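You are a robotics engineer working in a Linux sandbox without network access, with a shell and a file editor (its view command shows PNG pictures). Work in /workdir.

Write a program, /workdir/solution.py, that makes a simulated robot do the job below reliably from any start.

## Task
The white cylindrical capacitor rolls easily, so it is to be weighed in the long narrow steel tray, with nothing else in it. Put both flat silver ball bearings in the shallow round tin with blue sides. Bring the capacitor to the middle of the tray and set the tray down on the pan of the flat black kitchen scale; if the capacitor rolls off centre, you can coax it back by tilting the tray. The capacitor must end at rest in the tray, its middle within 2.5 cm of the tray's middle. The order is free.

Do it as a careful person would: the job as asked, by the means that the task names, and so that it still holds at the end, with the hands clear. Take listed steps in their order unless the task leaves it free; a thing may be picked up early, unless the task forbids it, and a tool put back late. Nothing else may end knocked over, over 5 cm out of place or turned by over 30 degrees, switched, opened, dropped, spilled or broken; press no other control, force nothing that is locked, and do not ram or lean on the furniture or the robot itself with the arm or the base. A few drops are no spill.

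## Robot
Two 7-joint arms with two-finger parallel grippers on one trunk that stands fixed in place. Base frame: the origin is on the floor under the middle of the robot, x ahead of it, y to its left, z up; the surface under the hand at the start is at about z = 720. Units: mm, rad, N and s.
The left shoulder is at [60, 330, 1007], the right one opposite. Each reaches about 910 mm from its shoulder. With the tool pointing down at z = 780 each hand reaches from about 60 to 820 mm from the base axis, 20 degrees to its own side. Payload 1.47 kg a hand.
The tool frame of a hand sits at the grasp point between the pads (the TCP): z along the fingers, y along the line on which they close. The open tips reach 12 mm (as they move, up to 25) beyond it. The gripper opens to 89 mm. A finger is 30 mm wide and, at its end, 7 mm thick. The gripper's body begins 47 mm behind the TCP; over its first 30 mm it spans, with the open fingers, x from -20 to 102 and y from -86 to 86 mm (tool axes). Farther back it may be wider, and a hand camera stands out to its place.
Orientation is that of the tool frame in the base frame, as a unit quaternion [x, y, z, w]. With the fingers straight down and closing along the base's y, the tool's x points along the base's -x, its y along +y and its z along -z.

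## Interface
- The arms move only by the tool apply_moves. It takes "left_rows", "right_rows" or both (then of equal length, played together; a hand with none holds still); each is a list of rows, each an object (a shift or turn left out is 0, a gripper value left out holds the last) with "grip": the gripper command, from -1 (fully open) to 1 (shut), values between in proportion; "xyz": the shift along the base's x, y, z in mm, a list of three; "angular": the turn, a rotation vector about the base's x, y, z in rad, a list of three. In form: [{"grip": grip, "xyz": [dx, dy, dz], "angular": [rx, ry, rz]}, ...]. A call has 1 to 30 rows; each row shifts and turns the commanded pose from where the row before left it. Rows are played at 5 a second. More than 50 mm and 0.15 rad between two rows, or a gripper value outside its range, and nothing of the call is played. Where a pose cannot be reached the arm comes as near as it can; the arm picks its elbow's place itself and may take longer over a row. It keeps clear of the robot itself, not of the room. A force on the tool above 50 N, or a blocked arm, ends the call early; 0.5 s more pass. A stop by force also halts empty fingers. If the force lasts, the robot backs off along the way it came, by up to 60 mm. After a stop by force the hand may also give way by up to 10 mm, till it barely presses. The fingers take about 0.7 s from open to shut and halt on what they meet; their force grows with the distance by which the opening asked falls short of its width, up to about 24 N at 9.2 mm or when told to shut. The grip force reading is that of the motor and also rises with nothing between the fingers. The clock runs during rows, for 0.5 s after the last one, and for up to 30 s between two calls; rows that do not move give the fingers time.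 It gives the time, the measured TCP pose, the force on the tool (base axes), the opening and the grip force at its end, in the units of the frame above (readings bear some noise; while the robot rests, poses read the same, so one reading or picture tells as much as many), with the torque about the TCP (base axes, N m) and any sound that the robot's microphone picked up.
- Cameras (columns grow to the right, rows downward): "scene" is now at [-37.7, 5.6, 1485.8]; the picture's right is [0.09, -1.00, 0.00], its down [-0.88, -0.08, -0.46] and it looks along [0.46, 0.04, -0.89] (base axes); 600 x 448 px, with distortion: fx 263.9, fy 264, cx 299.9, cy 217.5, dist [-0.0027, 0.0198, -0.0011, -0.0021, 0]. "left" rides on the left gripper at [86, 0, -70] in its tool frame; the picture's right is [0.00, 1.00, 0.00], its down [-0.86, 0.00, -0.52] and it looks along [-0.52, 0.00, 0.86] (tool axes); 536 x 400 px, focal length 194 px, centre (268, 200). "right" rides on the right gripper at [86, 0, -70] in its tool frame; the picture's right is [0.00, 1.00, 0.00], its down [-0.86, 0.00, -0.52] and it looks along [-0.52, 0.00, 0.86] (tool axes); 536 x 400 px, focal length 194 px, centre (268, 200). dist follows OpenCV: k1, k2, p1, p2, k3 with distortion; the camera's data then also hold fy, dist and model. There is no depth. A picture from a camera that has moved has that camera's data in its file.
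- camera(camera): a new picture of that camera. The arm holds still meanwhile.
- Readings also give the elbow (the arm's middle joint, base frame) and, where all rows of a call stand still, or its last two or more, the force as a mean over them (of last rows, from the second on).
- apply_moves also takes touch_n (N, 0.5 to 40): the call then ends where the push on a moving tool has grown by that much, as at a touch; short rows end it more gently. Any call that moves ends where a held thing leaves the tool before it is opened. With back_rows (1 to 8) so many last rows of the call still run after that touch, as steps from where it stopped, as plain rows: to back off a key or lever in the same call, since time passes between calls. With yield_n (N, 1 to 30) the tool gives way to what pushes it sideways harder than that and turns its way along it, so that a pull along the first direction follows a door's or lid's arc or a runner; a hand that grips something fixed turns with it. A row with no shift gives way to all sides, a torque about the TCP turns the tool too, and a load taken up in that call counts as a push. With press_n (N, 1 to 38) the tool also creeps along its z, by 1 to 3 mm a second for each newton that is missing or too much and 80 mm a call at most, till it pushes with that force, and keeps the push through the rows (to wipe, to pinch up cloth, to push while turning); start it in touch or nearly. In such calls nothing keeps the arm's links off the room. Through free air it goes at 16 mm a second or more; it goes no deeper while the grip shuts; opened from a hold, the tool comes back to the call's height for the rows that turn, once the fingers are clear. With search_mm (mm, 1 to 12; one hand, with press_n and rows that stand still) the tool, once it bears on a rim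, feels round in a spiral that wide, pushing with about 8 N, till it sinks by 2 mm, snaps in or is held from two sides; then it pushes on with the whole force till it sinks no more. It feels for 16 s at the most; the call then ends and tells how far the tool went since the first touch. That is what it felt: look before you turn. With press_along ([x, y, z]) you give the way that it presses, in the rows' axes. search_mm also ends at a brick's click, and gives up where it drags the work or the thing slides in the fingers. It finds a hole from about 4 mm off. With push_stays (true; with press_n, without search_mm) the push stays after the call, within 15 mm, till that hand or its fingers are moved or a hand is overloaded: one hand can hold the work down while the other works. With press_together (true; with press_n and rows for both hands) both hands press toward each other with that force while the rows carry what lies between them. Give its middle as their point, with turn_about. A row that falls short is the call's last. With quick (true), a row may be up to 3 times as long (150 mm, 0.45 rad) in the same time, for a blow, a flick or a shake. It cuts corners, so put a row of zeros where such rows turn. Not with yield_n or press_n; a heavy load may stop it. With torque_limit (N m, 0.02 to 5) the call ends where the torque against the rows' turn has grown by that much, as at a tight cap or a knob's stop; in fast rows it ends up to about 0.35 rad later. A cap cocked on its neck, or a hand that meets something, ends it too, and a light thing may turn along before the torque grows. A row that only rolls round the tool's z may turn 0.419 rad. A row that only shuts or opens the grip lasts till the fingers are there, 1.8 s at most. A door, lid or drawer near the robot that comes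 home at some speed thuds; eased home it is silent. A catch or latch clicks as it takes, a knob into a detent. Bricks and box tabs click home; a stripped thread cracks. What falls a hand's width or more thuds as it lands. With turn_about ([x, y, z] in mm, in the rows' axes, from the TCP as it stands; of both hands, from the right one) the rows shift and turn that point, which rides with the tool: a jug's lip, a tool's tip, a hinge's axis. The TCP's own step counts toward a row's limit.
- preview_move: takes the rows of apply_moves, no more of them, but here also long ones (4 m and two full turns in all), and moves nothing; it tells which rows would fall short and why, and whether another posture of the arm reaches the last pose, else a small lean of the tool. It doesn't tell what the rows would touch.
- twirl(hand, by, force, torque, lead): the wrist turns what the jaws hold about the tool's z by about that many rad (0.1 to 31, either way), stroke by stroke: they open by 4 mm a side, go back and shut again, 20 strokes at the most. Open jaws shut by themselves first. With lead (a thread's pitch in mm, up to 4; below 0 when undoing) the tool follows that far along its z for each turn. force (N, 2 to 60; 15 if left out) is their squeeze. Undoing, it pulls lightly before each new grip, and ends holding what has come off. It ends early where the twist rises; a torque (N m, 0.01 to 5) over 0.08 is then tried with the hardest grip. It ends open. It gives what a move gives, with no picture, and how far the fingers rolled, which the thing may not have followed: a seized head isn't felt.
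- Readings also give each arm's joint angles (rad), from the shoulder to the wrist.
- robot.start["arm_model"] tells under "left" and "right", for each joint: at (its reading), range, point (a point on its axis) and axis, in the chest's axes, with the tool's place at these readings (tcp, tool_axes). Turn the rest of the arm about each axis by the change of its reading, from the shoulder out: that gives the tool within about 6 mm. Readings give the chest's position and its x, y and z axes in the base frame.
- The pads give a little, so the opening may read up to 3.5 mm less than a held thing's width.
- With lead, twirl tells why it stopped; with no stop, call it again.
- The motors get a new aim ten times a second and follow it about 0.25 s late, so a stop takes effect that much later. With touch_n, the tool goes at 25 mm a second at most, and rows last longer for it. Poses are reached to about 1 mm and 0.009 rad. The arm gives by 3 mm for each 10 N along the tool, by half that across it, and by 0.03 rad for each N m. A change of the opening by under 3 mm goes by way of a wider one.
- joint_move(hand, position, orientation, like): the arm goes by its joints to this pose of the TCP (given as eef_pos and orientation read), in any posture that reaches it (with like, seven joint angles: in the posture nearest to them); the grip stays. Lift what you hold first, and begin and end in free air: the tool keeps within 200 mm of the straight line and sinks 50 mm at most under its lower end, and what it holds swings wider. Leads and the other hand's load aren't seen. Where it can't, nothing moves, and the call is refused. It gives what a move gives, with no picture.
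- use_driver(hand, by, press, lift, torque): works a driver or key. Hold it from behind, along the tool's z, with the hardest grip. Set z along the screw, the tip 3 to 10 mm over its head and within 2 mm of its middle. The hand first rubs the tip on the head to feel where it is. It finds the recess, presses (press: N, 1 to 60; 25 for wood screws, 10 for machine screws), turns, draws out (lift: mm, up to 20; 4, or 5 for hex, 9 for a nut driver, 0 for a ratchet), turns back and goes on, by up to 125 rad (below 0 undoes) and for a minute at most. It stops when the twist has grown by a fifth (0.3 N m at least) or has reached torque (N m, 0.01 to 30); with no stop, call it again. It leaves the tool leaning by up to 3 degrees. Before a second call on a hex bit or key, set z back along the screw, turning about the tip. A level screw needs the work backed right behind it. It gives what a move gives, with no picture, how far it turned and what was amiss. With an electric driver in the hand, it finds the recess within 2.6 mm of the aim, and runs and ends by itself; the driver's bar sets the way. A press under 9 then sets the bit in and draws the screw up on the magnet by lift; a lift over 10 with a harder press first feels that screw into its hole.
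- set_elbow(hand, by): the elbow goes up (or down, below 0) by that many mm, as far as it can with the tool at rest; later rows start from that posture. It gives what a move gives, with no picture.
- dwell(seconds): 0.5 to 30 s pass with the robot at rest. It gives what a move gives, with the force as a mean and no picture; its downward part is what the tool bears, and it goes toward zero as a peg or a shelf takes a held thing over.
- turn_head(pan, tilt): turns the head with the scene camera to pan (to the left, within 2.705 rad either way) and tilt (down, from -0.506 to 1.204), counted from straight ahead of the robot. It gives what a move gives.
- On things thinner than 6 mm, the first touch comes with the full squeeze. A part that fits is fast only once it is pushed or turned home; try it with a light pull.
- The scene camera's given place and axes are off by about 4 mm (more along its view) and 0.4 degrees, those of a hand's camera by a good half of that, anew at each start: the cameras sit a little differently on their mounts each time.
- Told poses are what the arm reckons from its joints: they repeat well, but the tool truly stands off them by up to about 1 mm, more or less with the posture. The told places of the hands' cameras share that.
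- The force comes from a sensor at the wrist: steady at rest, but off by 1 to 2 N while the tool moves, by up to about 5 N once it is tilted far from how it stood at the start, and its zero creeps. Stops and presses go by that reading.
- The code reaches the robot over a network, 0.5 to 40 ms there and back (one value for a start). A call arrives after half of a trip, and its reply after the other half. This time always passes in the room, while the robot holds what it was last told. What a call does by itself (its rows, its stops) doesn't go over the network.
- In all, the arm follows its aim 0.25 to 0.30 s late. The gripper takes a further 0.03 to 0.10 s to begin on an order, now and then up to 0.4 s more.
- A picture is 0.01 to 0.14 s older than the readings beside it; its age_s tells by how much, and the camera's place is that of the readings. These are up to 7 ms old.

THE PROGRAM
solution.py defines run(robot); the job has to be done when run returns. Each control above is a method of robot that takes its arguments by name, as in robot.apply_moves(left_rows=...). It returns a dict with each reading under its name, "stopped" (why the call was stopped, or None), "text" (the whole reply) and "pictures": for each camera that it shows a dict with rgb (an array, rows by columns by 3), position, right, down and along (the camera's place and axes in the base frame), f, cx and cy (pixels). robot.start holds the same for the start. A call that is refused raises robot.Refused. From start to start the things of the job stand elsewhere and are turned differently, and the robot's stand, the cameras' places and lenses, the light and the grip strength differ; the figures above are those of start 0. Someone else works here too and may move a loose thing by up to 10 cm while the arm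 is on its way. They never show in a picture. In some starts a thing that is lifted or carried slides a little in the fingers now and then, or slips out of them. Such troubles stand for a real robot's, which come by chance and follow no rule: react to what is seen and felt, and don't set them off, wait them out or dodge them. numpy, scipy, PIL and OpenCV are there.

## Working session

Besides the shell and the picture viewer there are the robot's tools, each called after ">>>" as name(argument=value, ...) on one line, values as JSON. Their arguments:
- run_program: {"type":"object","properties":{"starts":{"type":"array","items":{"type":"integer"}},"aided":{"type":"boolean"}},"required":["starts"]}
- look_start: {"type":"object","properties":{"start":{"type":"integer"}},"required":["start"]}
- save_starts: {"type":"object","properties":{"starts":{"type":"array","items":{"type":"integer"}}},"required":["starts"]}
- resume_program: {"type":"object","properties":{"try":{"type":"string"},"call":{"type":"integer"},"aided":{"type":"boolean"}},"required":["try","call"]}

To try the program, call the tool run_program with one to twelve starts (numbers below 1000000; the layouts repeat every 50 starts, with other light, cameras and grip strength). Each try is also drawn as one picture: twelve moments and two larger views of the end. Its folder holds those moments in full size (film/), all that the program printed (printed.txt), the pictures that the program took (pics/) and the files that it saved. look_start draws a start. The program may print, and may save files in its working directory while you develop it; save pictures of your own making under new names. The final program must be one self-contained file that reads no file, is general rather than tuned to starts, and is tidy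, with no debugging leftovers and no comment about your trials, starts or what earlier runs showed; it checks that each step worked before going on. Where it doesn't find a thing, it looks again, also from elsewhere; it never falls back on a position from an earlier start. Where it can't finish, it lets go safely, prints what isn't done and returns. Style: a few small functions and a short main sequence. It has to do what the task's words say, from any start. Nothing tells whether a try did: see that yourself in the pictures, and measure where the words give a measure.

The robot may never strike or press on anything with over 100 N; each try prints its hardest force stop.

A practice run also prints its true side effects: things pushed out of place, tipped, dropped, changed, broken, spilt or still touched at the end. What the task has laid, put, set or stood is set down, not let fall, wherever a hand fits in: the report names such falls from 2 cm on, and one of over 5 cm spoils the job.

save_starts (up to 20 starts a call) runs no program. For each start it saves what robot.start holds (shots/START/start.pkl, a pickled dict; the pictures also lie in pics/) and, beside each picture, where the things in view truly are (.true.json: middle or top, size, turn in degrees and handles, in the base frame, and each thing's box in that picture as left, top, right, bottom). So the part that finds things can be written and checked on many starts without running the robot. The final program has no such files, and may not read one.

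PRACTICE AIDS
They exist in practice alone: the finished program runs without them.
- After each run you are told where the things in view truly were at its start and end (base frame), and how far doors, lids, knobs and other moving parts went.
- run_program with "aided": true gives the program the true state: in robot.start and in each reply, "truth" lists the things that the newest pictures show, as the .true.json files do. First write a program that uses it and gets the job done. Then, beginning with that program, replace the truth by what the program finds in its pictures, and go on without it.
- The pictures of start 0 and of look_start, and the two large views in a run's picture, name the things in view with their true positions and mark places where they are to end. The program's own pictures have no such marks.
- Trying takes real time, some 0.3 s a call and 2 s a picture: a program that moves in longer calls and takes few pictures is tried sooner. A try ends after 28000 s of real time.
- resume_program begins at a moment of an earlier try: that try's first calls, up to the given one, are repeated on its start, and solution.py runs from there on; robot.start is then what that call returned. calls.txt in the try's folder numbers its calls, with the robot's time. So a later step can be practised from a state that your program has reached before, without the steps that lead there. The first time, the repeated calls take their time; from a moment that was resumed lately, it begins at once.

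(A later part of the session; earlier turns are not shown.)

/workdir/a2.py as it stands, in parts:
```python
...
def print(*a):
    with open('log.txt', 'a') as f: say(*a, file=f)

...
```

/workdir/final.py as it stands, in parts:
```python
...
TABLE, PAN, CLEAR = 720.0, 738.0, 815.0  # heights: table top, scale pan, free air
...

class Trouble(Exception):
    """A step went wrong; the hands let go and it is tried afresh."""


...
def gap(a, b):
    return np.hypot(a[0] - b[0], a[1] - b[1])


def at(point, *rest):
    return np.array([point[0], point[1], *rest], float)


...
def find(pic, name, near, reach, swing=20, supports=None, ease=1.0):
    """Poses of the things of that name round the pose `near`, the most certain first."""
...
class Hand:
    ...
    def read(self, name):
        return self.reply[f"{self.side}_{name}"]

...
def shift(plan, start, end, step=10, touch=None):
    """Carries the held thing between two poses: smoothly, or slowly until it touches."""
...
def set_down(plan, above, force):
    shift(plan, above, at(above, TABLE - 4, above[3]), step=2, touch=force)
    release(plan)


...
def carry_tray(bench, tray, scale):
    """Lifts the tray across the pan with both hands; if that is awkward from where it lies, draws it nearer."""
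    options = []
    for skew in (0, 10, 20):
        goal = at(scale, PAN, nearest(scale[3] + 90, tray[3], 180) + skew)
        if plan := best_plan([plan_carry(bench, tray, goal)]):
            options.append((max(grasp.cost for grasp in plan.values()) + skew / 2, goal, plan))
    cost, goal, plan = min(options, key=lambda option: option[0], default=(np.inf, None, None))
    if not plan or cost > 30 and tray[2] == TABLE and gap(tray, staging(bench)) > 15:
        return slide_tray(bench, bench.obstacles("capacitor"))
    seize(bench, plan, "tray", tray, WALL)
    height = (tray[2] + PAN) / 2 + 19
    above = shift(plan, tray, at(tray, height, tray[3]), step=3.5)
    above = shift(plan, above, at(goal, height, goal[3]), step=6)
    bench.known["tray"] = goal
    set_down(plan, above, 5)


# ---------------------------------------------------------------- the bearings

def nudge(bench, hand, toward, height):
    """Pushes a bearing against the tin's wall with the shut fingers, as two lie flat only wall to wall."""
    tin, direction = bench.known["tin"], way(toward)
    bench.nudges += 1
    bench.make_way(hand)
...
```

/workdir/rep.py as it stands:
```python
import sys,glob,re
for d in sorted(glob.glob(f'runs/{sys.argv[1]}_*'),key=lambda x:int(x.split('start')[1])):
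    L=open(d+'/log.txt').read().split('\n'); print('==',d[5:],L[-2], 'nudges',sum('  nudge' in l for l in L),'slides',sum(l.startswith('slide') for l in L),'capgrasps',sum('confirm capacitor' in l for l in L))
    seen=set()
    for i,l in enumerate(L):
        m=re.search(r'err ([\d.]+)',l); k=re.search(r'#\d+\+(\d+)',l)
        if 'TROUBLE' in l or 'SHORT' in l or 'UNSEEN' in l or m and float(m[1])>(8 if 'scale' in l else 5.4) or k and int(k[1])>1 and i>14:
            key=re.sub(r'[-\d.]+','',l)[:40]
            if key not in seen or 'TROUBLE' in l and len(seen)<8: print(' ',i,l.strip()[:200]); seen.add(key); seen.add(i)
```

```bash
cd /workdir && sed -n '/FAKE tray/,$p' runs/030_start127/log.txt | cut -c1-250 | head -90; sed -n '/FAKE scale/,+22p' runs/030_start119/log.txt | cut -c1-250
```

```text
  FAKE tray [40,-2.3,0,0]
  TROUBLE seize Trouble('the tray is no longer where it was')
let_go t=347
tray_on_scale t=347
    search scale #52+1 [702.5,-216.5,720,0] err 3.5
    search tray #53+1 [718.5,69.7,720,90] err 1.5
    search tray #54+1 [718.5,69.7,720,90] err 1.5
capacitor_in_middle t=368
    search tray #55+1 [718.5,69.7,720,90] err 1.5
    search capacitor #56+1 [718.5,70.2,720,90] err 1.7
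    search capacitor #57+1 [718.5,70.2,720,90] err 1.7
  FAKE scale [-14.6,-82.3,0,0]
    confirm tray #59 [720,70.2,720,90] err 0.2
  seize left [105,44,8] [-90,21,0] cost 25 dz -0.0 w 2.0 f 22.8 q [-0.3, 0.9, 0.5]; right [-129,-1,4] [-0,3,0] cost 4 dz 1.5 w 2.0 f 22.0 q [0.4, 1.1, -0.1]
  TROUBLE tray_on_scale Trouble('stopped in row 30 (right hand): the held thing left the tool; the commanded pose is now the measured 
let_go t=410
  release left [653.3,6,729.2] w 2.0 fz -0.3
tray_on_scale t=417
      true 60 {'capacitor': '[731,-93,735,94,0]', 'tray': '[705,-96,727,94,0]', 'scale': '[706,-311,738,0,0]'}
    search scale #60+1 [706.5,-309.5,720,3.8] err 1.6
    search scale #61+1 [707,-309,720,3.8] err 2.2
    search tray #62+1 [700.5,-52.8,720,93.5] err 43.5
    search tray #63+1 [703,-96.3,720,93.5] err 2.0
    search tray #64+1 [703.5,-95.8,720,93.5] err 1.5
slide_tray t=438
    search tray #65+1 [703.5,-96.3,720,93.5] err 1.5
    confirm tray #66 [706,-100.8,720,93.5] err 4.9
  seize right [0,44,3] [94,-0,0] cost 70 dz 1.4 w 2.0 f 22.2 q [0.3, 0.9, 0.1]
  release right [643.9,-21.4,724.4] w 2.0 fz 0.5
tray_on_scale t=467
      true 67 {'capacitor': '[714,-16,735,94,0]', 'tray': '[688,-19,727,94,0]'}
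    search scale #67+1 [706,-308.5,720,3.8] err 2.5
    search tray #68+1 [686,-19.5,720,93.2] err 2.1
capacitor_in_middle t=480
    search tray #69+1 [686,-19,720,93.8] err 2.0
    search capacitor #70+1 [712.7,-16.6,720,93.9] err 1.4
    search capacitor #71+1 [713,-17,720,93.5] err 1.4
    confirm tray #73 [687.5,-19,720,93.8] err 0.5
  seize left [105,44,8] [-86,21,0] cost 24 dz 0.0 w 2.0 f 22.7 q [-0.2, 0.9, 0.6]; right [-129,0,3] [4,-0,-0] cost 1 dz 1.5 w 2.0 f 22.4 q [0.4, 0.9, -0.1]
  TROUBLE tray_on_scale Trouble('stopped in row 22 (right hand): the held thing left the tool; the commanded pose is now the measured 
let_go t=517
  release left [631.5,-17.2,729.2] w 2.0 fz 0.4
tray_on_scale t=524
      true 74 {'capacitor': '[722,-108,735,101,0]', 'tray': '[695,-112,727,101,0]', 'scale': '[711,-334,738,0,0]'}
    search scale #74+1 [711,-329.5,720,10] err 4.5
    search tray #75+1 [693.5,-113,720,100.2] err 1.8
    search tray #76+1 [696,-111.5,720,100.2] err 1.1
slide_tray t=548
    search tray #77+1 [696,-111.5,720,100.2] err 1.1
    confirm tray #78 [695.5,-112,720,100.2] err 0.5
  seize right [0,44,3] [100,-0,-0] cost 70 dz 1.3 w 2.0 f 23.1 q [0.2, 0.8, 0.2]
  release right [648,-47,724.2] w 2.0 fz 0.5
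tray_on_scale t=572
      true 79 {'capacitor': '[718,-36,735,100,0]', 'tray': '[692,-41,727,100,0]'}
    search scale #79+1 [711.5,-330.5,720,10] err 3.5
    search tray #80+1 [690,-41.5,720,100] err 2.1
capacitor_in_middle t=584
    search tray #81+1 [690,-40.5,720,100.5] err 2.1
    search capacitor #82+1 [717.6,-36.9,720,100.1] err 1.0
    search capacitor #83+1 [717.1,-36.7,720,99.9] err 1.1
    confirm tray #85 [691,-42,720,100.5] err 1.4
  seize left [103,44,10] [-79,30,0] cost 33 dz 0.0 w 2.0 f 22.1 q [-0.4, 0.9, 0.8]; right [-129,-1,4] [11,3,0] cost 3 dz 1.4 w 2.0 f 22.4 q [0.3, 0.9, -0.1]
  release left [635.1,-249.4,749] w 2.0 fz -1.1; right [757.5,-452,743.2] w 2.0 fz -0.8
tray_on_scale t=635
      true 86 {'capacitor': '[742,-322,753,110,0]', 'tray': '[714,-331,745,110,0]'}
    search scale #86+1 [711,-332.5,720,11.2] err 1.5
    search tray #87+1 [714,-330.5,738,110] err 0.5
capacitor_in_middle t=646
    search tray #88+1 [714.5,-330,738,110] err 1.1
    search capacitor #89+1 [745.5,-320.5,738,110] err 3.8
    confirm capacitor #90 [742.2,-320.6,738,110] err 1.4
  seize right [-0,8,3] [20,0,0] cost 38 dz 2.0 w 51.9 f 26.0 q [0.0, 0.9, -0.0]
  release right [706.7,-332.5,742.9] w 51.9 fz 1.0
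capacitor_in_middle t=668
      true 91 {'capacitor': '[714,-331,752,110,0]'}
    search tray #91+1 [714.5,-330,738,110] err 1.1
    search capacitor #92+1 [715.8,-329.4,738,109] err 2.4
    search capacitor #93+1 [715.8,-329.4,738,109] err 2.4
bearings_in_tin t=678
    search tin #94+1 [514,119.4,720,0] err 2.1
tray_on_scale t=683
    search scale #95+1 [711.5,-333,720,11.2] err 1.1
    search tray #96+1 [714.5,-330,738,110] err 1.1
capacitor_in_middle t=689
    search tray #97+1 [714.5,-330,738,110] err 1.1
    search capacitor #98+1 [715.5,-329,738,109.4] err 2.5
    search capacitor #99+1 [715.8,-329.2,738,109.4] err 2.5
cpu 86 pictures 100
  FAKE scale [-9.3,-61.6,0,0]
    confirm tray #62 [721.1,71.6,720,90] err 1.9
  seize left [105,44,8] [-90,18,0] cost 22 dz -0.2 w 1.9 f 24.0 q [-0.3, 0.9, 0.5]; right [-129,-1,4] [-0,3,-0] cost 4 dz 0.2 w 1.9 f 23.4 q [0.4, 1.1, -0.1]
  TROUBLE tray_on_scale Trouble('stopped in row 30 (left hand): the held thing left the tool; the commanded pose is now the measured o
let_go t=437
  release right [719.3,-223.2,744.5] w 1.9 fz -0.1
tray_on_scale t=442
      true 63 {'capacitor': '[740,-88,748,91,0]', 'tray': '[710,-93,740,92,6]'}
    search scale #63+1 [701,-218,720,0] err 2.2
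      true 64 {'capacitor': '[719,-87,747,89,0]'}
      true 65 {'capacitor': '[701,-85,747,89,0]', 'tray': '[711,-90,740,90,6]'}
      true 66 {'capacitor': '[713,-84,747,89,0]'}
    search tray #64+3 [711.5,-97,738,90.5] err 8.0
    search tray #67+1 [716.5,-100.5,720,92] err 13.7
slide_tray t=470
      true 68 {'capacitor': '[702,-81,747,90,0]', 'tray': '[711,-87,740,90,6]'}
    search tray #68+1 [711.5,-98.5,720,89.5] err 11.5
      true 69 {'capacitor': '[707,-78,747,89,0]', 'tray': '[711,-84,740,90,6]'}
  TROUBLE seize Trouble('the tray is no longer where it was')
let_go t=483
tray_on_scale t=483
    search scale #70+1 [701.5,-219,720,0] err 1.1
      true 71 {'capacitor': '[706,-75,747,90,0]', 'tray': '[711,-81,740,90,6]'}
```

```bash
cd /workdir && awk '$2>392 && $2<412' runs/030_start127/calls.txt; cat > solution.py <<'E'
import numpy as np
def show(r):
    print(r["time_s"], *[f"{s[0]} {r[s+'_eef_pos'][1:]} f {r[s+'_wrist_force']} w {r[s+'_opening']} |" for s in ("left","right")], (r["stopped"] or "")[:60], r["text"][r["text"].find("sound"):][:60] if "sound" in r["text"] else "")
def run(robot):
    show(robot.start)
    for i in range(14):
        rows=[{"xyz":[-0.4,-d,0]} for d in (3,5,5,3)]
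        r=robot.apply_moves(left_rows=rows,right_rows=rows); show(r)
        if r["stopped"]: break
E
```

```text
228 393.1 s apply_moves
229 393.8 s apply_moves
230 395.0 s apply_moves
231 398.3 s apply_moves
232 399.0 s apply_moves
233 399.9 s apply_moves
234 402.7 s apply_moves
235 409.6 s apply_moves
```

>>> resume_program(try="030_start127", call=234, aided=true)

```text
start 127: the program ran to its end; ended at 406 s after 2 calls; force stops 0; side effects: iron tray is still touched; iron tray doesn't lie flat; picture: runs/031_start127/film.png
truly, at the start (base frame, mm): ball bearing middle [720.0, 50.0, 727.0], turned 90.0 degrees; shallow liner tin middle [516.0, 122.0, 731.0], turned -86.0 degrees; ball bearing middle [720.0, -10.0, 727.0], turned 90.0 degrees; new fan capacitor middle [711.0, 171.0, 734.0], turned 90.0 degrees; steel iron tray top [720.0, 70.0, 722.0], turned 90.0 degrees; steel iron tray middle [720.0, 70.0, 727.0], turned 90.0 degrees; kitchen scale pan top [702.0, -220.0, 738.0], turned 90.0 degrees; steel varnish cup middle [535.0, -180.0, 751.0], turned 90.0 degrees; open varnish tin middle [535.0, -290.0, 763.0], turned 90.0 degrees; motor shell middle [320.0, -160.0, 734.0], turned 90.0 degrees; wiping rag middle [534.0, -27.0, 723.0], its own corners [[595.0, -90.0, 723.0], [584.0, 38.0, 723.0], [476.0, 35.0, 724.0], [487.0, -93.0, 723.0]], 100% lying open; insulation film square middle [507.0, 328.0, 720.0], its own corners [[522.0, 322.0, 720.0], [514.0, 343.0, 720.0], [492.0, 335.0, 720.0], [500.0, 313.0, 720.0]], 100% lying open; rewound round stator middle [320.0, -20.0, 738.0], turned 90.0 degrees; insulation film square middle [545.0, 320.0, 720.0], its own corners [[550.0, 304.0, 720.0], [561.0, 324.0,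 720.0], [540.0, 336.0, 720.0], [529.0, 316.0, 720.0]], 100% lying open; insulation film square middle [507.0, 364.0, 720.0], its own corners [[523.0, 363.0, 720.0], [509.0, 381.0, 720.0], [490.0, 366.0, 720.0], [504.0, 348.0, 720.0]], 100% lying open; fibre slot wedge middle [508.0, 189.0, 721.0], turned 104.0 degrees
truly, at the end (base frame, mm): ball bearing middle [507.0, 103.0, 729.0], turned -179.0 degrees; shallow liner tin middle [516.0, 120.0, 731.0], turned -85.0 degrees; ball bearing middle [526.0, 135.0, 729.0], turned -28.0 degrees; new fan capacitor middle [747.0, 37.0, 749.0], turned 90.0 degrees; steel iron tray top [716.0, 38.0, 737.0], turned 90.0 degrees; steel iron tray middle [716.0, 37.0, 742.0], turned 90.0 degrees; kitchen scale pan top [702.0, -220.0, 738.0], turned 90.0 degrees; kitchen scale tare button middle [806.0, -165.0, 739.0], slid to -0.0 (shut 0.0, open 2.0); fibre slot wedge middle [565.0, 185.0, 721.0], turned 80.0 degrees; kitchen scale middle [720.0, -220.0, 729.0], turned 90.0 degrees; fibre slot wedge middle [546.0, 189.0, 721.0], turned 88.0 degrees; fibre slot wedge middle [527.0, 185.0, 721.0], turned 96.0 degrees; fibre slot wedge middle [508.0, 189.0, 721.0], turned 104.0 degrees; wiping rag middle [534.0, -27.0, 723.0], its own corners [[595.0, -90.0, 723.0], [584.0, 38.0, 723.0], [476.0, 35.0, 724.0], [487.0, -93.0, 723.0]], 100% lying open; steel varnish cup middle [535.0, -180.0, 751.0], turned 90.0 degrees; insulation film square middle [545.0, 320.0, 720.0], its own corners [[550.0, 304.0, 720.0], [561.0, 324.0, 720.0], [540.0, 336.0, 720.0], [529.0, 316.0, 720.0]], 100% lying open
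truly, parts that move: kitchen scale tare button slides from 0 (shut) to 2 (open) mm: -0 at the start, -0 to -0 on the way, -0 at the end
402.7 l [183.0, 779.1] f [-1.3, -1.5, -2.9] w 2.0 | r [-58.9, 776.5] f [0.7, 1.8, -0.9] w 2.0 |  
404.0 l [166.5, 779.4] f [-1.6, -2.1, -3.1] w 2.0 | r [-75.3, 776.5] f [0.8, 1.8, -0.8] w 2.0 |  
406.4 l [150.1, 779.7] f [-0.8, 0.6, -2.5] w 2.0 | r [-90.8, 776.7] f [0.2, -0.1, 0.3] w 0.0 | stopped in row 4 (right hand): the held thing left the tool;
```

```bash
cd /workdir && python3 - <<'E'
s=open('final.py').read()
def rep(a,b):
    global s
    assert s.count(a)==1,(s.count(a),a)
    s=s.replace(a,b)
rep('''    above = shift(plan, above, at(goal, height, goal[3]), step=6)
    bench.known["tray"] = goal
    set_down(plan, above, 5)
''','''    for stage in np.linspace(above, at(goal, height, goal[3]), int(gap(tray, goal) / 20) + 2)[1:]:
        above = bench.known["tray"] = shift(plan, above, stage, step=8)  # short, lest a lost end shove the scale
    set_down(plan, above, 5)
''')
open('final.py','w').write(s)
E
grep -n 'known\["tray"\]\|known.get\|near\[2\]' final.py; sed -n '/def search/,/def locate/p' final.py
```

```text
120:        rgb, seen = top_view(pic, at(near, near[2] + height), half + steps, res)
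138:    rgb, seen = top_view(pic, at(near, near[2] + 14.5), half)
145:                rods.append(at(near[:2] + middle - half, near[2], yaw + 90 * (b > a)))
163:    for start in [at(near, support, near[3]) for support in ([near[2]] if supports is None else supports)]:
311:        yaw, swing = self.known.get(name, np.zeros(4))[3], 180 if name == "scale" else 90
328:            before = self.known.get(name)
349:        return [("capacitor", pose) for pose in find(self.picture, "capacitor", self.known["tray"], 130)[:1]]
512:    bench.known["tray"] = goal
542:        above = bench.known["tray"] = shift(plan, above, stage, step=8)  # short, lest a lost end shove the scale
600:    return bench.search("capacitor", bench.known["tray"], lambda pose: outside(*local(pose, display), 15, 30) > 0)[0]
642:    bench.known["tray"] = max(tray, tray + [0, 0, 0, 180], key=lambda pose: sum(
682:        carry_tray(bench, bench.known["tray"], scale)
    def search(self, name, near=None, fits=lambda pose: True):
        """Looks from above the pose `near`, then again from elsewhere, then all over the table."""
        supports = (TABLE, (TABLE + PAN) / 2, PAN) if name == "tray" else None
        yaw, swing = self.known.get(name, np.zeros(4))[3], 180 if name == "scale" else 90
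        for height, turn in () if near is None else ((140, 90), (190, 50)):
            pic = self.view(near, height, near[3] + turn if name in ("tray", "capacitor") else None)
            if found := list(filter(fits, find(pic, name, near, 140, supports=supports))):
                return found
        pictures, found = [], []
        for spot in SCAN:
            pictures.append(self.view(spot, 240))
            poses = find(self.picture, name, at(spot, TABLE, yaw), 260, swing, supports and supports[::2])
            found += filter(fits, poses)
            if sure := [pose for pose in found if name != "tin" or any(has_blue_side(pic, pose) for pic in pictures)]:
                return sure
        raise Trouble(f"the {name} is nowhere to be seen")

    def locate(self, name):
```

```bash
cd /workdir && sed -i 's|height = (tray\[2\] + PAN) / 2 + 19|height = (tray[2] + PAN) / 2 + 24|' final.py && grep -n "PAN) / 2 + 24" final.py && cat final.py dbg.py > solution.py && python3 -c "import solution"
```

```text
539:    height = (tray[2] + PAN) / 2 + 24
```

>>> run_program(starts=[127,115,119,105])

```text
start 127: the program ran to its end; ended at 541 s after 321 calls; force stops 0; side effects: none; picture: runs/032_start127/film.png
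truly, at the start (base frame, mm): ball bearing middle [720.0, 50.0, 727.0], turned 90.0 degrees; shallow liner tin middle [516.0, 122.0, 731.0], turned -86.0 degrees; ball bearing middle [720.0, -10.0, 727.0], turned 90.0 degrees; new fan capacitor middle [711.0, 171.0, 734.0], turned 90.0 degrees; steel iron tray top [720.0, 70.0, 722.0], turned 90.0 degrees; steel iron tray middle [720.0, 70.0, 727.0], turned 90.0 degrees; kitchen scale pan top [702.0, -220.0, 738.0], turned 90.0 degrees; steel varnish cup middle [535.0, -180.0, 751.0], turned 90.0 degrees; open varnish tin middle [535.0, -290.0, 763.0], turned 90.0 degrees; motor shell middle [320.0, -160.0, 734.0], turned 90.0 degrees; wiping rag middle [534.0, -27.0, 723.0], its own corners [[595.0, -90.0, 723.0], [584.0, 38.0, 723.0], [476.0, 35.0, 724.0], [487.0, -93.0, 723.0]], 100% lying open; insulation film square middle [507.0, 328.0, 720.0], its own corners [[522.0, 322.0, 720.0], [514.0, 343.0, 720.0], [492.0, 335.0, 720.0], [500.0, 313.0, 720.0]], 100% lying open; rewound round stator middle [320.0, -20.0, 738.0], turned 90.0 degrees; insulation film square middle [545.0, 320.0, 720.0], its own corners [[550.0, 304.0, 720.0], [561.0, 324.0, 720.0], [540.0, 336.0, 720.0], [529.0, 316.0, 720.0]], 100% lying open; insulation film square middle [507.0, 364.0, 720.0], its own corners [[523.0, 363.0, 720.0], [509.0, 381.0, 720.0], [490.0, 366.0, 720.0], [504.0, 348.0, 720.0]], 100% lying open; fibre slot wedge middle [508.0, 189.0, 721.0], turned 104.0 degrees
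truly, at the end (base frame, mm): ball bearing middle [506.0, 107.0, 729.0], turned 175.0 degrees; shallow liner tin middle [517.0, 122.0, 731.0], turned -88.0 degrees; ball bearing middle [530.0, 135.0, 729.0], turned -28.0 degrees; new fan capacitor middle [695.0, -221.0, 753.0], turned 100.0 degrees; steel iron tray top [706.0, -219.0, 740.0], turned 100.0 degrees; steel iron tray middle [706.0, -219.0, 745.0], turned 100.0 degrees; kitchen scale pan top [702.0, -220.0, 738.0], turned 90.0 degrees; open varnish tin middle [535.0, -290.0, 763.0], turned 90.0 degrees; insulation film square middle [545.0, 392.0, 720.0], its own corners [[558.0, 382.0, 720.0], [556.0, 405.0, 720.0], [532.0, 403.0, 720.0], [534.0, 380.0, 720.0]], 100% lying open; insulation film square middle [545.0, 356.0, 720.0], its own corners [[554.0, 342.0, 720.0], [559.0, 365.0, 720.0], [536.0, 370.0, 720.0], [531.0, 348.0, 720.0]], 100% lying open; insulation film square middle [507.0, 400.0, 720.0], its own corners [[523.0, 403.0, 720.0], [504.0, 417.0, 720.0], [491.0, 397.0, 720.0], [509.0, 384.0, 720.0]], 100% lying open; insulation film square middle [507.0, 364.0, 720.0], its own corners [[523.0, 363.0, 720.0], [509.0, 381.0, 720.0], [490.0, 366.0, 720.0], [504.0, 348.0, 720.0]], 100% lying open; insulation film square middle [545.0, 320.0, 720.0], its own corners [[550.0, 304.0, 720.0], [561.0, 324.0, 720.0], [540.0, 336.0, 720.0], [529.0, 316.0, 720.0]], 100% lying open; insulation film square middle [507.0, 328.0, 720.0], its own corners [[522.0, 322.0, 720.0], [514.0, 343.0, 720.0], [492.0, 335.0, 720.0], [500.0, 313.0, 720.0]], 100% lying open; pressboard terminal plate middle [710.0, -420.0, 722.0], turned 90.0 degrees; bearing cup middle [615.0, 528.0, 728.0], turned 90.0 degrees
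truly, parts that move: kitchen scale tare button slides from 0 (shut) to 2 (open) mm: -0 at the start, -0 to -0 on the way, -0 at the end; vice jaw slides from 0 (shut) to 80 (open) mm: 0 at the start, 0 to 0 on the way, 0 at the end
tray_on_scale: stopped in row 10 (left hand): the held thing left the tool; the commanded pose is now the measured one
tray_on_scale: stopped in row 12 (left hand): the held thing left the tool; the commanded pose is now the measured one
Done.

start 115: the program ran to its end; ended at 445 s after 265 calls; force stops 0; side effects: none; picture: runs/032_start115/film.png
truly, at the start (base frame, mm): ball bearing middle [801.0, 87.0, 727.0], turned 101.0 degrees; shallow liner tin middle [524.0, 121.0, 731.0], turned 106.0 degrees; ball bearing middle [812.0, 28.0, 727.0], turned 101.0 degrees; new fan capacitor middle [769.0, 204.0, 734.0], turned 101.0 degrees; steel iron tray top [797.0, 107.0, 722.0], turned 101.0 degrees; steel iron tray middle [797.0, 107.0, 727.0], turned 101.0 degrees; kitchen scale pan top [752.0, -220.0, 738.0], turned 90.0 degrees; insulation film square middle [557.0, 328.0, 720.0], its own corners [[572.0, 322.0, 720.0], [564.0, 343.0, 720.0], [542.0, 334.0, 720.0], [550.0, 313.0, 720.0]], 100% lying open; insulation film square middle [557.0, 364.0, 720.0], its own corners [[574.0, 362.0, 720.0], [559.0, 380.0, 720.0], [540.0, 366.0, 720.0], [555.0, 348.0, 720.0]], 100% lying open; fan rotor middle [370.0, 219.0, 743.0], turned 90.0 degrees; motor shell middle [370.0, -160.0, 734.0], turned 90.0 degrees; rewound round stator middle [370.0, -20.0, 738.0], turned 90.0 degrees; insulation film square middle [595.0, 320.0, 720.0], its own corners [[600.0, 304.0, 720.0], [611.0, 324.0, 720.0],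 [590.0, 336.0, 720.0], [579.0, 316.0, 720.0]], 100% lying open; insulation film square middle [557.0, 400.0, 720.0], its own corners [[573.0, 403.0, 720.0], [554.0, 416.0, 720.0], [541.0, 397.0, 720.0], [560.0, 384.0, 720.0]], 100% lying open; insulation film square middle [595.0, 356.0, 720.0], its own corners [[604.0, 342.0, 720.0], [609.0, 365.0, 720.0], [586.0, 370.0, 720.0], [581.0, 348.0, 720.0]], 100% lying open; steel varnish cup middle [585.0, -180.0, 751.0], turned 90.0 degrees
truly, at the end (base frame, mm): ball bearing middle [513.0, 100.0, 729.0], turned 175.0 degrees; shallow liner tin middle [523.0, 116.0, 731.0], turned 107.0 degrees; ball bearing middle [534.0, 129.0, 729.0], turned 1.0 degrees; new fan capacitor middle [751.0, -219.0, 753.0], turned 110.0 degrees; steel iron tray top [751.0, -220.0, 740.0], turned 110.0 degrees; steel iron tray middle [751.0, -220.0, 745.0], turned 110.0 degrees; kitchen scale pan top [752.0, -220.0, 738.0], turned 90.0 degrees; open varnish tin middle [585.0, -290.0, 763.0], turned 90.0 degrees; insulation film square middle [595.0, 392.0, 720.0], its own corners [[608.0, 381.0, 720.0], [606.0, 404.0, 720.0], [582.0, 403.0, 720.0], [584.0, 380.0, 720.0]], 100% lying open; insulation film square middle [557.0, 400.0, 720.0], its own corners [[573.0, 403.0, 720.0], [554.0, 416.0, 720.0], [541.0, 397.0, 720.0], [560.0, 384.0, 720.0]], 100% lying open; insulation film square middle [595.0, 356.0, 720.0], its own corners [[604.0, 342.0, 720.0], [609.0, 365.0, 720.0], [586.0, 370.0, 720.0], [581.0, 348.0, 720.0]], 100% lying open; insulation film square middle [557.0, 364.0, 720.0], its own corners [[574.0, 362.0, 720.0], [559.0, 380.0, 720.0], [540.0, 366.0, 720.0], [555.0, 348.0, 720.0]], 100% lying open; insulation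 film square middle [557.0, 328.0, 720.0], its own corners [[572.0, 322.0, 720.0], [564.0, 343.0, 720.0], [542.0, 334.0, 720.0], [550.0, 313.0, 720.0]], 100% lying open; insulation film square middle [595.0, 320.0, 720.0], its own corners [[600.0, 304.0, 720.0], [611.0, 324.0, 720.0], [590.0, 336.0, 720.0], [579.0, 316.0, 720.0]], 100% lying open; bearing cup middle [665.0, 528.0, 728.0], turned 90.0 degrees; pressboard terminal plate middle [760.0, -420.0, 722.0], turned 90.0 degrees
truly, parts that move: kitchen scale tare button slides from 0 (shut) to 2 (open) mm: -0 at the start, -0 to -0 on the way, -0 at the end; vice jaw slides from 0 (shut) to 80 (open) mm: 0 at the start, 0 to 0 on the way, 0 at the end
Done.

start 119: the program ran to its end; ended at 386 s after 225 calls; force stops 0; side effects: none; picture: runs/032_start119/film.png
truly, at the start (base frame, mm): ball bearing middle [720.0, 50.0, 727.0], turned 90.0 degrees; shallow liner tin middle [417.0, 91.0, 731.0], turned 107.0 degrees; ball bearing middle [720.0, -10.0, 727.0], turned 90.0 degrees; new fan capacitor middle [711.0, 171.0, 734.0], turned 90.0 degrees; steel iron tray top [720.0, 70.0, 722.0], turned 90.0 degrees; steel iron tray middle [720.0, 70.0, 727.0], turned 90.0 degrees; kitchen scale pan top [702.0, -220.0, 738.0], turned 90.0 degrees; fibre slot wedge middle [508.0, 189.0, 721.0], turned 104.0 degrees; fibre slot wedge middle [527.0, 185.0, 721.0], turned 96.0 degrees; steel varnish cup middle [535.0, -180.0, 751.0], turned 90.0 degrees; fibre slot wedge middle [546.0, 189.0, 721.0], turned 88.0 degrees; fibre slot wedge middle [565.0, 185.0, 721.0], turned 80.0 degrees; insulation film square middle [507.0, 328.0, 720.0], its own corners [[522.0, 322.0,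 720.0], [514.0, 343.0, 720.0], [492.0, 334.0, 720.0], [500.0, 313.0, 720.0]], 100% lying open; insulation film square middle [545.0, 320.0, 720.0], its own corners [[550.0, 304.0, 720.0], [561.0, 324.0, 720.0], [540.0, 336.0, 720.0], [529.0, 316.0, 720.0]], 100% lying open; motor shell middle [320.0, -160.0, 734.0], turned 90.0 degrees; fan rotor middle [320.0, 219.0, 743.0], turned 90.0 degrees
truly, at the end (base frame, mm): ball bearing middle [403.0, 76.0, 729.0], turned 169.0 degrees; shallow liner tin middle [416.0, 89.0, 731.0], turned 107.0 degrees; ball bearing middle [429.0, 103.0, 729.0], turned -11.0 degrees; new fan capacitor middle [702.0, -217.0, 753.0], turned 90.0 degrees; steel iron tray top [701.0, -220.0, 740.0], turned 90.0 degrees; steel iron tray middle [701.0, -220.0, 745.0], turned 90.0 degrees; kitchen scale pan top [702.0, -220.0, 738.0], turned 90.0 degrees; open varnish tin middle [535.0, -290.0, 763.0], turned 90.0 degrees; insulation film square middle [545.0, 392.0, 720.0], its own corners [[558.0, 381.0, 720.0], [556.0, 404.0, 720.0], [532.0, 403.0, 720.0], [534.0, 380.0, 720.0]], 100% lying open; insulation film square middle [545.0, 356.0, 720.0], its own corners [[554.0, 342.0, 720.0], [559.0, 365.0, 720.0], [536.0, 370.0, 720.0], [531.0, 348.0, 720.0]], 100% lying open; insulation film square middle [507.0, 400.0, 720.0], its own corners [[523.0, 403.0, 720.0], [504.0, 416.0, 720.0], [491.0, 397.0, 720.0], [510.0, 384.0, 720.0]], 100% lying open; insulation film square middle [507.0, 364.0, 720.0], its own corners [[524.0, 362.0, 720.0], [509.0, 380.0, 720.0], [490.0, 366.0, 720.0], [505.0, 348.0, 720.0]], 100% lying open; insulation film square middle [545.0, 320.0, 720.0], its own corners [[550.0, 304.0, 720.0], [561.0, 324.0,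 720.0], [540.0, 336.0, 720.0], [529.0, 316.0, 720.0]], 100% lying open; insulation film square middle [507.0, 328.0, 720.0], its own corners [[522.0, 322.0, 720.0], [514.0, 343.0, 720.0], [492.0, 334.0, 720.0], [500.0, 313.0, 720.0]], 100% lying open; bearing cup middle [615.0, 528.0, 728.0], turned 90.0 degrees; pressboard terminal plate middle [710.0, -420.0, 722.0], turned 90.0 degrees
truly, parts that move: kitchen scale tare button slides from 0 (shut) to 2 (open) mm: -0 at the start, -0 to -0 on the way, -0 at the end
Done.

start 105: the program ran to its end; ended at 457 s after 260 calls; force stops 0; side effects: none; picture: runs/032_start105/film.png
truly, at the start (base frame, mm): ball bearing middle [805.0, 68.0, 727.0], turned 147.0 degrees; shallow liner tin middle [557.0, 104.0, 731.0], turned -136.0 degrees; ball bearing middle [855.0, 35.0, 727.0], turned 147.0 degrees; new fan capacitor middle [698.0, 126.0, 734.0], turned 147.0 degrees; steel iron tray top [788.0, 78.0, 722.0], turned 147.0 degrees; steel iron tray middle [788.0, 78.0, 727.0], turned 147.0 degrees; kitchen scale pan top [702.0, -220.0, 738.0], turned 90.0 degrees; fibre slot wedge middle [508.0, 189.0, 721.0], turned 104.0 degrees; fibre slot wedge middle [527.0, 185.0, 721.0], turned 96.0 degrees; fibre slot wedge middle [546.0, 189.0, 721.0], turned 88.0 degrees; fibre slot wedge middle [565.0, 185.0, 721.0], turned 80.0 degrees; insulation film square middle [507.0, 328.0, 720.0], its own corners [[522.0, 322.0, 720.0], [514.0, 343.0, 720.0], [492.0, 335.0, 720.0], [500.0, 313.0, 720.0]], 100% lying open; insulation film square middle [545.0, 320.0, 720.0], its own corners [[550.0, 304.0, 720.0], [561.0, 324.0, 720.0], [540.0, 336.0, 720.0], [529.0, 316.0, 720.0]],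 100% lying open; fan rotor middle [320.0, 219.0, 743.0], turned 90.0 degrees; insulation film square middle [545.0, 356.0, 720.0], its own corners [[554.0, 342.0, 720.0], [559.0, 365.0, 720.0], [536.0, 370.0, 720.0], [531.0, 348.0, 720.0]], 100% lying open; insulation film square middle [507.0, 364.0, 720.0], its own corners [[523.0, 363.0, 720.0], [509.0, 381.0, 720.0], [490.0, 366.0, 720.0], [504.0, 348.0, 720.0]], 100% lying open
truly, at the end (base frame, mm): ball bearing middle [547.0, 85.0, 729.0], turned -134.0 degrees; shallow liner tin middle [555.0, 101.0, 731.0], turned -135.0 degrees; ball bearing middle [566.0, 116.0, 729.0], turned -12.0 degrees; new fan capacitor middle [704.0, -216.0, 752.0], turned 98.0 degrees; steel iron tray top [704.0, -217.0, 740.0], turned 99.0 degrees; steel iron tray middle [704.0, -217.0, 745.0], turned 99.0 degrees; kitchen scale pan top [702.0, -220.0, 738.0], turned 90.0 degrees; open varnish tin middle [535.0, -290.0, 763.0], turned 90.0 degrees; insulation film square middle [545.0, 392.0, 720.0], its own corners [[558.0, 382.0, 720.0], [556.0, 405.0, 720.0], [532.0, 403.0, 720.0], [534.0, 380.0, 720.0]], 100% lying open; insulation film square middle [545.0, 356.0, 720.0], its own corners [[554.0, 342.0, 720.0], [559.0, 365.0, 720.0], [536.0, 370.0, 720.0], [531.0, 348.0, 720.0]], 100% lying open; insulation film square middle [507.0, 400.0, 720.0], its own corners [[523.0, 403.0, 720.0], [504.0, 417.0, 720.0], [491.0, 397.0, 720.0], [509.0, 384.0, 720.0]], 100% lying open; insulation film square middle [507.0, 364.0, 720.0], its own corners [[523.0, 363.0, 720.0], [509.0, 381.0, 720.0], [490.0, 366.0, 720.0], [504.0, 348.0, 720.0]], 100% lying open; insulation film square middle [545.0, 320.0, 720.0], its own corners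 [[550.0, 304.0, 720.0], [561.0, 324.0, 720.0], [540.0, 336.0, 720.0], [529.0, 316.0, 720.0]], 100% lying open; insulation film square middle [507.0, 328.0, 720.0], its own corners [[522.0, 322.0, 720.0], [514.0, 343.0, 720.0], [492.0, 335.0, 720.0], [500.0, 313.0, 720.0]], 100% lying open; bearing cup middle [615.0, 528.0, 728.0], turned 90.0 degrees; pressboard terminal plate middle [710.0, -420.0, 722.0], turned 90.0 degrees
truly, parts that move: kitchen scale tare button slides from 0 (shut) to 2 (open) mm: -0 at the start, -0 to -0 on the way, -0 at the end
Done.
```

```bash
cd /workdir && python3 rep.py 032; grep -h -B2 -A3 "TROUBLE" runs/032_start127/log.txt | cut -c1-230; grep -h "release left.*right" runs/032_*/log.txt
```

```text
== 032_start105 cpu 54 pictures 60 nudges 2 slides 1 capgrasps 2
== 032_start115 cpu 60 pictures 63 nudges 2 slides 1 capgrasps 2
== 032_start119 cpu 44 pictures 54 nudges 2 slides 0 capgrasps 1
== 032_start127 cpu 67 pictures 72 nudges 2 slides 0 capgrasps 3
  50 TROUBLE tray_on_scale Trouble('stopped in row 10 (left hand): the held thing left the tool; the commanded pose is now the measured o
  62 TROUBLE tray_on_scale Trouble('stopped in row 12 (left hand): the held thing left the tool; the commanded pose is now the measured o
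    confirm tray #40 [720.5,71.5,720,90]
  seize left [107,44,5] [-90,9,0] cost 13 dz -0.2 w 2.0 f 22.8 q [-0.1, 0.8, 0.4]; right [-129,-1,4] [-0,3,-0] cost 4 dz 1.6 w 2.0 f 23.0 q [0.4, 1.1, -0.1]
  TROUBLE tray_on_scale Trouble('stopped in row 10 (left hand): the held thing left the tool; the commanded pose is now the measured o
let_go t=297
  release right [718.3,-59.8,725.1] w 2.0 fz -1.2
tray_on_scale t=305
--
    confirm tray #47 [718,68,720,90]
  seize left [107,44,5] [-90,9,0] cost 13 dz -0.1 w 2.0 f 23.2 q [-0.1, 0.8, 0.4]; right [-129,-1,4] [-0,3,-0] cost 4 dz 1.6 w 2.0 f 22.5 q [0.4, 1.1, -0.1]
  TROUBLE tray_on_scale Trouble('stopped in row 12 (left hand): the held thing left the tool; the commanded pose is now the measured o
let_go t=362
  release right [717.9,-62,725.5] w 2.0 fz -1.3
tray_on_scale t=369
  release left [643.3,-117.2,746.8] w 1.9 fz -1.8; right [723.2,-343.8,746.6] w 1.9 fz -1.1
  release left [673.4,-134.5,749] w 2.0 fz -0.6; right [797.1,-340.1,746.4] w 2.0 fz 0.1
  release left [657.5,-112,744] w 1.9 fz -3.0; right [702.4,-347.3,742.1] w 1.9 fz -0.9
  release left [641.3,-119.6,743.8] w 2.0 fz -1.6; right [728.1,-345.1,742] w 2.0 fz -0.1
```

```bash
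cd /workdir && awk 'length>120{print FILENAME":"FNR": "length}' final.py; sed -n '15,24p;176,300p' final.py; grep -n -i "truth\|open(\|pickle\|start [0-9]\|trial\|debug" final.py
```

```text
TABLE, PAN, CLEAR = 720.0, 738.0, 815.0  # heights: table top, scale pan, free air
OVER_TIN, UPPER_BEARING, LOWER_BEARING = TABLE + 55, TABLE + 17.5, TABLE + 8.5  # fingertip heights in the tin
TIP, HOVER = 25.0, 75.0                  # from the TCP to the fingertips; from a grasp back to its last look
UP, LIFT = np.array([0, 0, 1.0]), np.array([0, 0, 1.0, 0])
FINGERS_DOWN = Rotation.from_euler("x", np.pi)
ELBOW_UP = [0, 0.5, 0, 1.5, 0, 1.0, 0]   # joint angles, rad
SCAN = [(740, 50), (700, -220), (520, 120), (720, 230), (480, -120), (480, 330), (680, -420)]  # where to look
ROUNDS, ATTEMPTS = 3, 10                 # times through the job; goes at one step in a round




# ---------------------------------------------------------------- moving

class Hand:
    def __init__(self, robot, side, sign):
        self.robot, self.side, self.reply, self.mount = robot, side, robot.start, np.zeros(6)
        self.shoulder, self.rest = np.array([60, 330 * sign, 1007.0]), np.array([590, 400 * sign, 960.0])
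        self.missed = []
        self.tip, self.angles = self.measured(-180 * sign)

    def read(self, name):
        return self.reply[f"{self.side}_{name}"]

    def measured(self, about):
        turn = Rotation.from_quat(self.read("orientation"))
        heading, roll, pitch = (turn * FINGERS_DOWN).as_euler("ZXY", degrees=True)
        return self.read("eef_pos") + turn.apply([0, 0, TIP]), np.array([nearest(heading, about), -pitch, roll])

    def holds(self):
        return self.read("opening") > 1 and self.read("finger_force") > 8

    def outward(self, point):
        return azimuth(self.shoulder, point)

    def reaches(self, tip, angles):
        """Whether the arm is long enough for this, and the wrist has room to turn so."""
        axis = attitude(angles).apply(UP)
        wrist = tip - (247 + TIP) * axis - self.shoulder
        along = wrist @ axis
        return (np.hypot(np.sqrt(wrist @ wrist - along ** 2) - 76, along) < 635
                and abs(angles[0] - self.outward(tip)) < 140)

    def rows(self, path):
        """The rows of apply_moves for a list of (tip, angles)."""
        poses = [(tip - attitude(a).apply([0, 0, TIP]), attitude(a)) for tip, a in [(self.tip, self.angles)] + path]
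        return [{"xyz": (q - p).tolist(), "angular": (after * before.inv()).as_rotvec().tolist()}
                for (p, before), (q, after) in zip(poses, poses[1:])]

    def settle(self, reply, tip, angles):
        """Takes in where the hand got to, so that the next rows make up for what it fell short."""
        self.reply = reply
        got_tip, got_angles = self.measured((self.angles[0] + angles[0]) / 2)
        share = 1 if reply["stopped"] or np.linalg.norm(got_tip - tip) > 3 else 0.4
        self.tip, self.angles = tip + share * (got_tip - tip), angles + share * (got_angles - angles)

    def move(self, tip, angles=None, step=30, touch=None):
        angles = self.angles if angles is None else np.array(angles, float)
        count = int(max(np.linalg.norm(tip - self.tip) / step, abs(angles - self.angles).sum() / 6.5)) + 2
        path = zip(np.linspace(self.tip, tip, count), np.linspace(self.angles, angles, count))
        return play({self: list(path)[1:]}, touch)

    def rise(self):
        if self.tip[2] < CLEAR - 5:
            self.move(at(self.tip, CLEAR), step=15)

    def park(self):
        """Goes aside, by the joints for most of the way so that the elbow comes back on top."""
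        if np.linalg.norm(self.tip - self.rest) > 10:
            self.rise()
            self.move(at(0.7 * self.tip + 0.3 * self.rest, max(self.tip[2], CLEAR + 90)))
            try:
                reply = self.robot.joint_move(hand=self.side, position=(self.rest + TIP * UP).tolist(),
                                              orientation=FINGERS_DOWN.as_quat().tolist(), like=ELBOW_UP)
                self.settle(reply, self.rest, np.zeros(3))
            except self.robot.Refused:
                self.move(self.rest, (0, 0, 0))

    def travel(self, tip, angles):
        """Close to the trunk the shoulder swings round and would end at its stop, so such a posture is undone first."""
        _, raised, twisted, *_ = self.read("joint angles")
        if (raised < 0.1 or abs(twisted) > 0.9) and gap(tip, self.tip) > 100:
            self.park()
        self.rise()
        self.move(tip, angles)

    def look(self):
        pic = self.robot.camera(camera=self.side)["pictures"][self.side]
        axes = np.array([pic["right"], pic["down"], pic["along"]])
        return remounted(dict(pic, axes=axes, opening=self.read("opening")), self.mount)

    def view(self, spot, height, heading):
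        """A picture from as nearly above the spot as the arm reaches."""
        angles, tip = (heading, 25, 0), at(spot, TABLE + height) - (55 + 0.15 * height) * way(heading)
        for _ in range(20):
            if not self.reaches(tip, angles):
                tip -= 15 * way(self.outward(tip))
        self.travel(tip, angles)
        return self.look()


def play(paths, touch=None):
    """Leads each hand along its list of (tip, angles); tells whether a touch of `touch` N ended that."""
    robot, options = next(iter(paths)).robot, {"touch_n": touch} if touch else {}
    for first in range(0, max(map(len, paths.values())), 30):
        part = {hand: path[first:first + 30] for hand, path in paths.items()}
        reply = robot.apply_moves(**{f"{hand.side}_rows": hand.rows(path) for hand, path in part.items()}, **options)
        for hand, path in part.items():
            hand.settle(reply, *path[-1])
        if reply["stopped"] and "as much as was asked" in reply["stopped"]:
            return True
        if reply["stopped"]:
            raise Trouble(reply["stopped"])
    return False


def grip(hands, opening):
    row = {"grip": float(np.clip(1 - opening / 44.4, -1, 1))}
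    reply = next(iter(hands)).robot.apply_moves(**{f"{hand.side}_rows": [row] for hand in hands})
    for hand in hands:
        hand.reply = reply


# ---------------------------------------------------------------- keeping track of the things

class Bench:
    def __init__(self, robot):
        self.robot, self.known, self.doubted, self.nudges = robot, {}, None, 0
        self.hands = self.left, self.right = Hand(robot, "left", 1), Hand(robot, "right", -1)

    def make_way(self, *working):
        for hand in self.hands:
            if hand not in working:
                hand.park()
```

```bash
cd /workdir && python3 - <<'E'
s=open('final.py').read()
a=s.index("TABLE, PAN, CLEAR ="); b=s.index("\n\nclass Trouble")
s=s[:a]+'''TABLE, PAN, CLEAR = 720.0, 738.0, 815.0  # heights: table top, scale pan, free air
TIP, HOVER = 25.0, 75.0                  # from the TCP to the fingertips; from a grasp back to its last look
ROUNDS, ATTEMPTS = 3, 10                 # times through the job; goes at one step in a round
ELBOW_UP = [0, 0.5, 0, 1.5, 0, 1.0, 0]   # joint angles, rad
FINGERS_DOWN = Rotation.from_euler("x", np.pi)
UP, LIFT = np.array([0, 0, 1.0]), np.array([0, 0, 1.0, 0])
# Spots from which the hand cameras cover the table.
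SCAN = [(740, 50), (700, -220), (520, 120), (720, 230), (480, -120), (480, 330), (680, -420)]
'''+s[b:]
s=s.replace('''# ---------------------------------------------------------------- the bearings

''','''# ---------------------------------------------------------------- the bearings

OVER_TIN, UPPER_BEARING, LOWER_BEARING = TABLE + 55, TABLE + 17.5, TABLE + 8.5  # fingertip heights for a nudge


''')
open('final.py','w').write(s)
E
sed -n 13,28p final.py; cp final.py solution.py; python3 -c "import solution; print(solution.OVER_TIN)"; md5sum solution.py
```

```text
from scipy.spatial.transform import Rotation

TABLE, PAN, CLEAR = 720.0, 738.0, 815.0  # heights: table top, scale pan, free air
TIP, HOVER = 25.0, 75.0                  # from the TCP to the fingertips; from a grasp back to its last look
ROUNDS, ATTEMPTS = 3, 10                 # times through the job; goes at one step in a round
ELBOW_UP = [0, 0.5, 0, 1.5, 0, 1.0, 0]   # joint angles, rad
FINGERS_DOWN = Rotation.from_euler("x", np.pi)
UP, LIFT = np.array([0, 0, 1.0]), np.array([0, 0, 1.0, 0])
# Spots from which the hand cameras cover the table.
SCAN = [(740, 50), (700, -220), (520, 120), (720, 230), (480, -120), (480, 330), (680, -420)]


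class Trouble(Exception):
    """A step went wrong; the hands let go and it is tried afresh."""


775.0
2af0cf0fe9c5263f9f15e69f0b87b22f  solution.py
```

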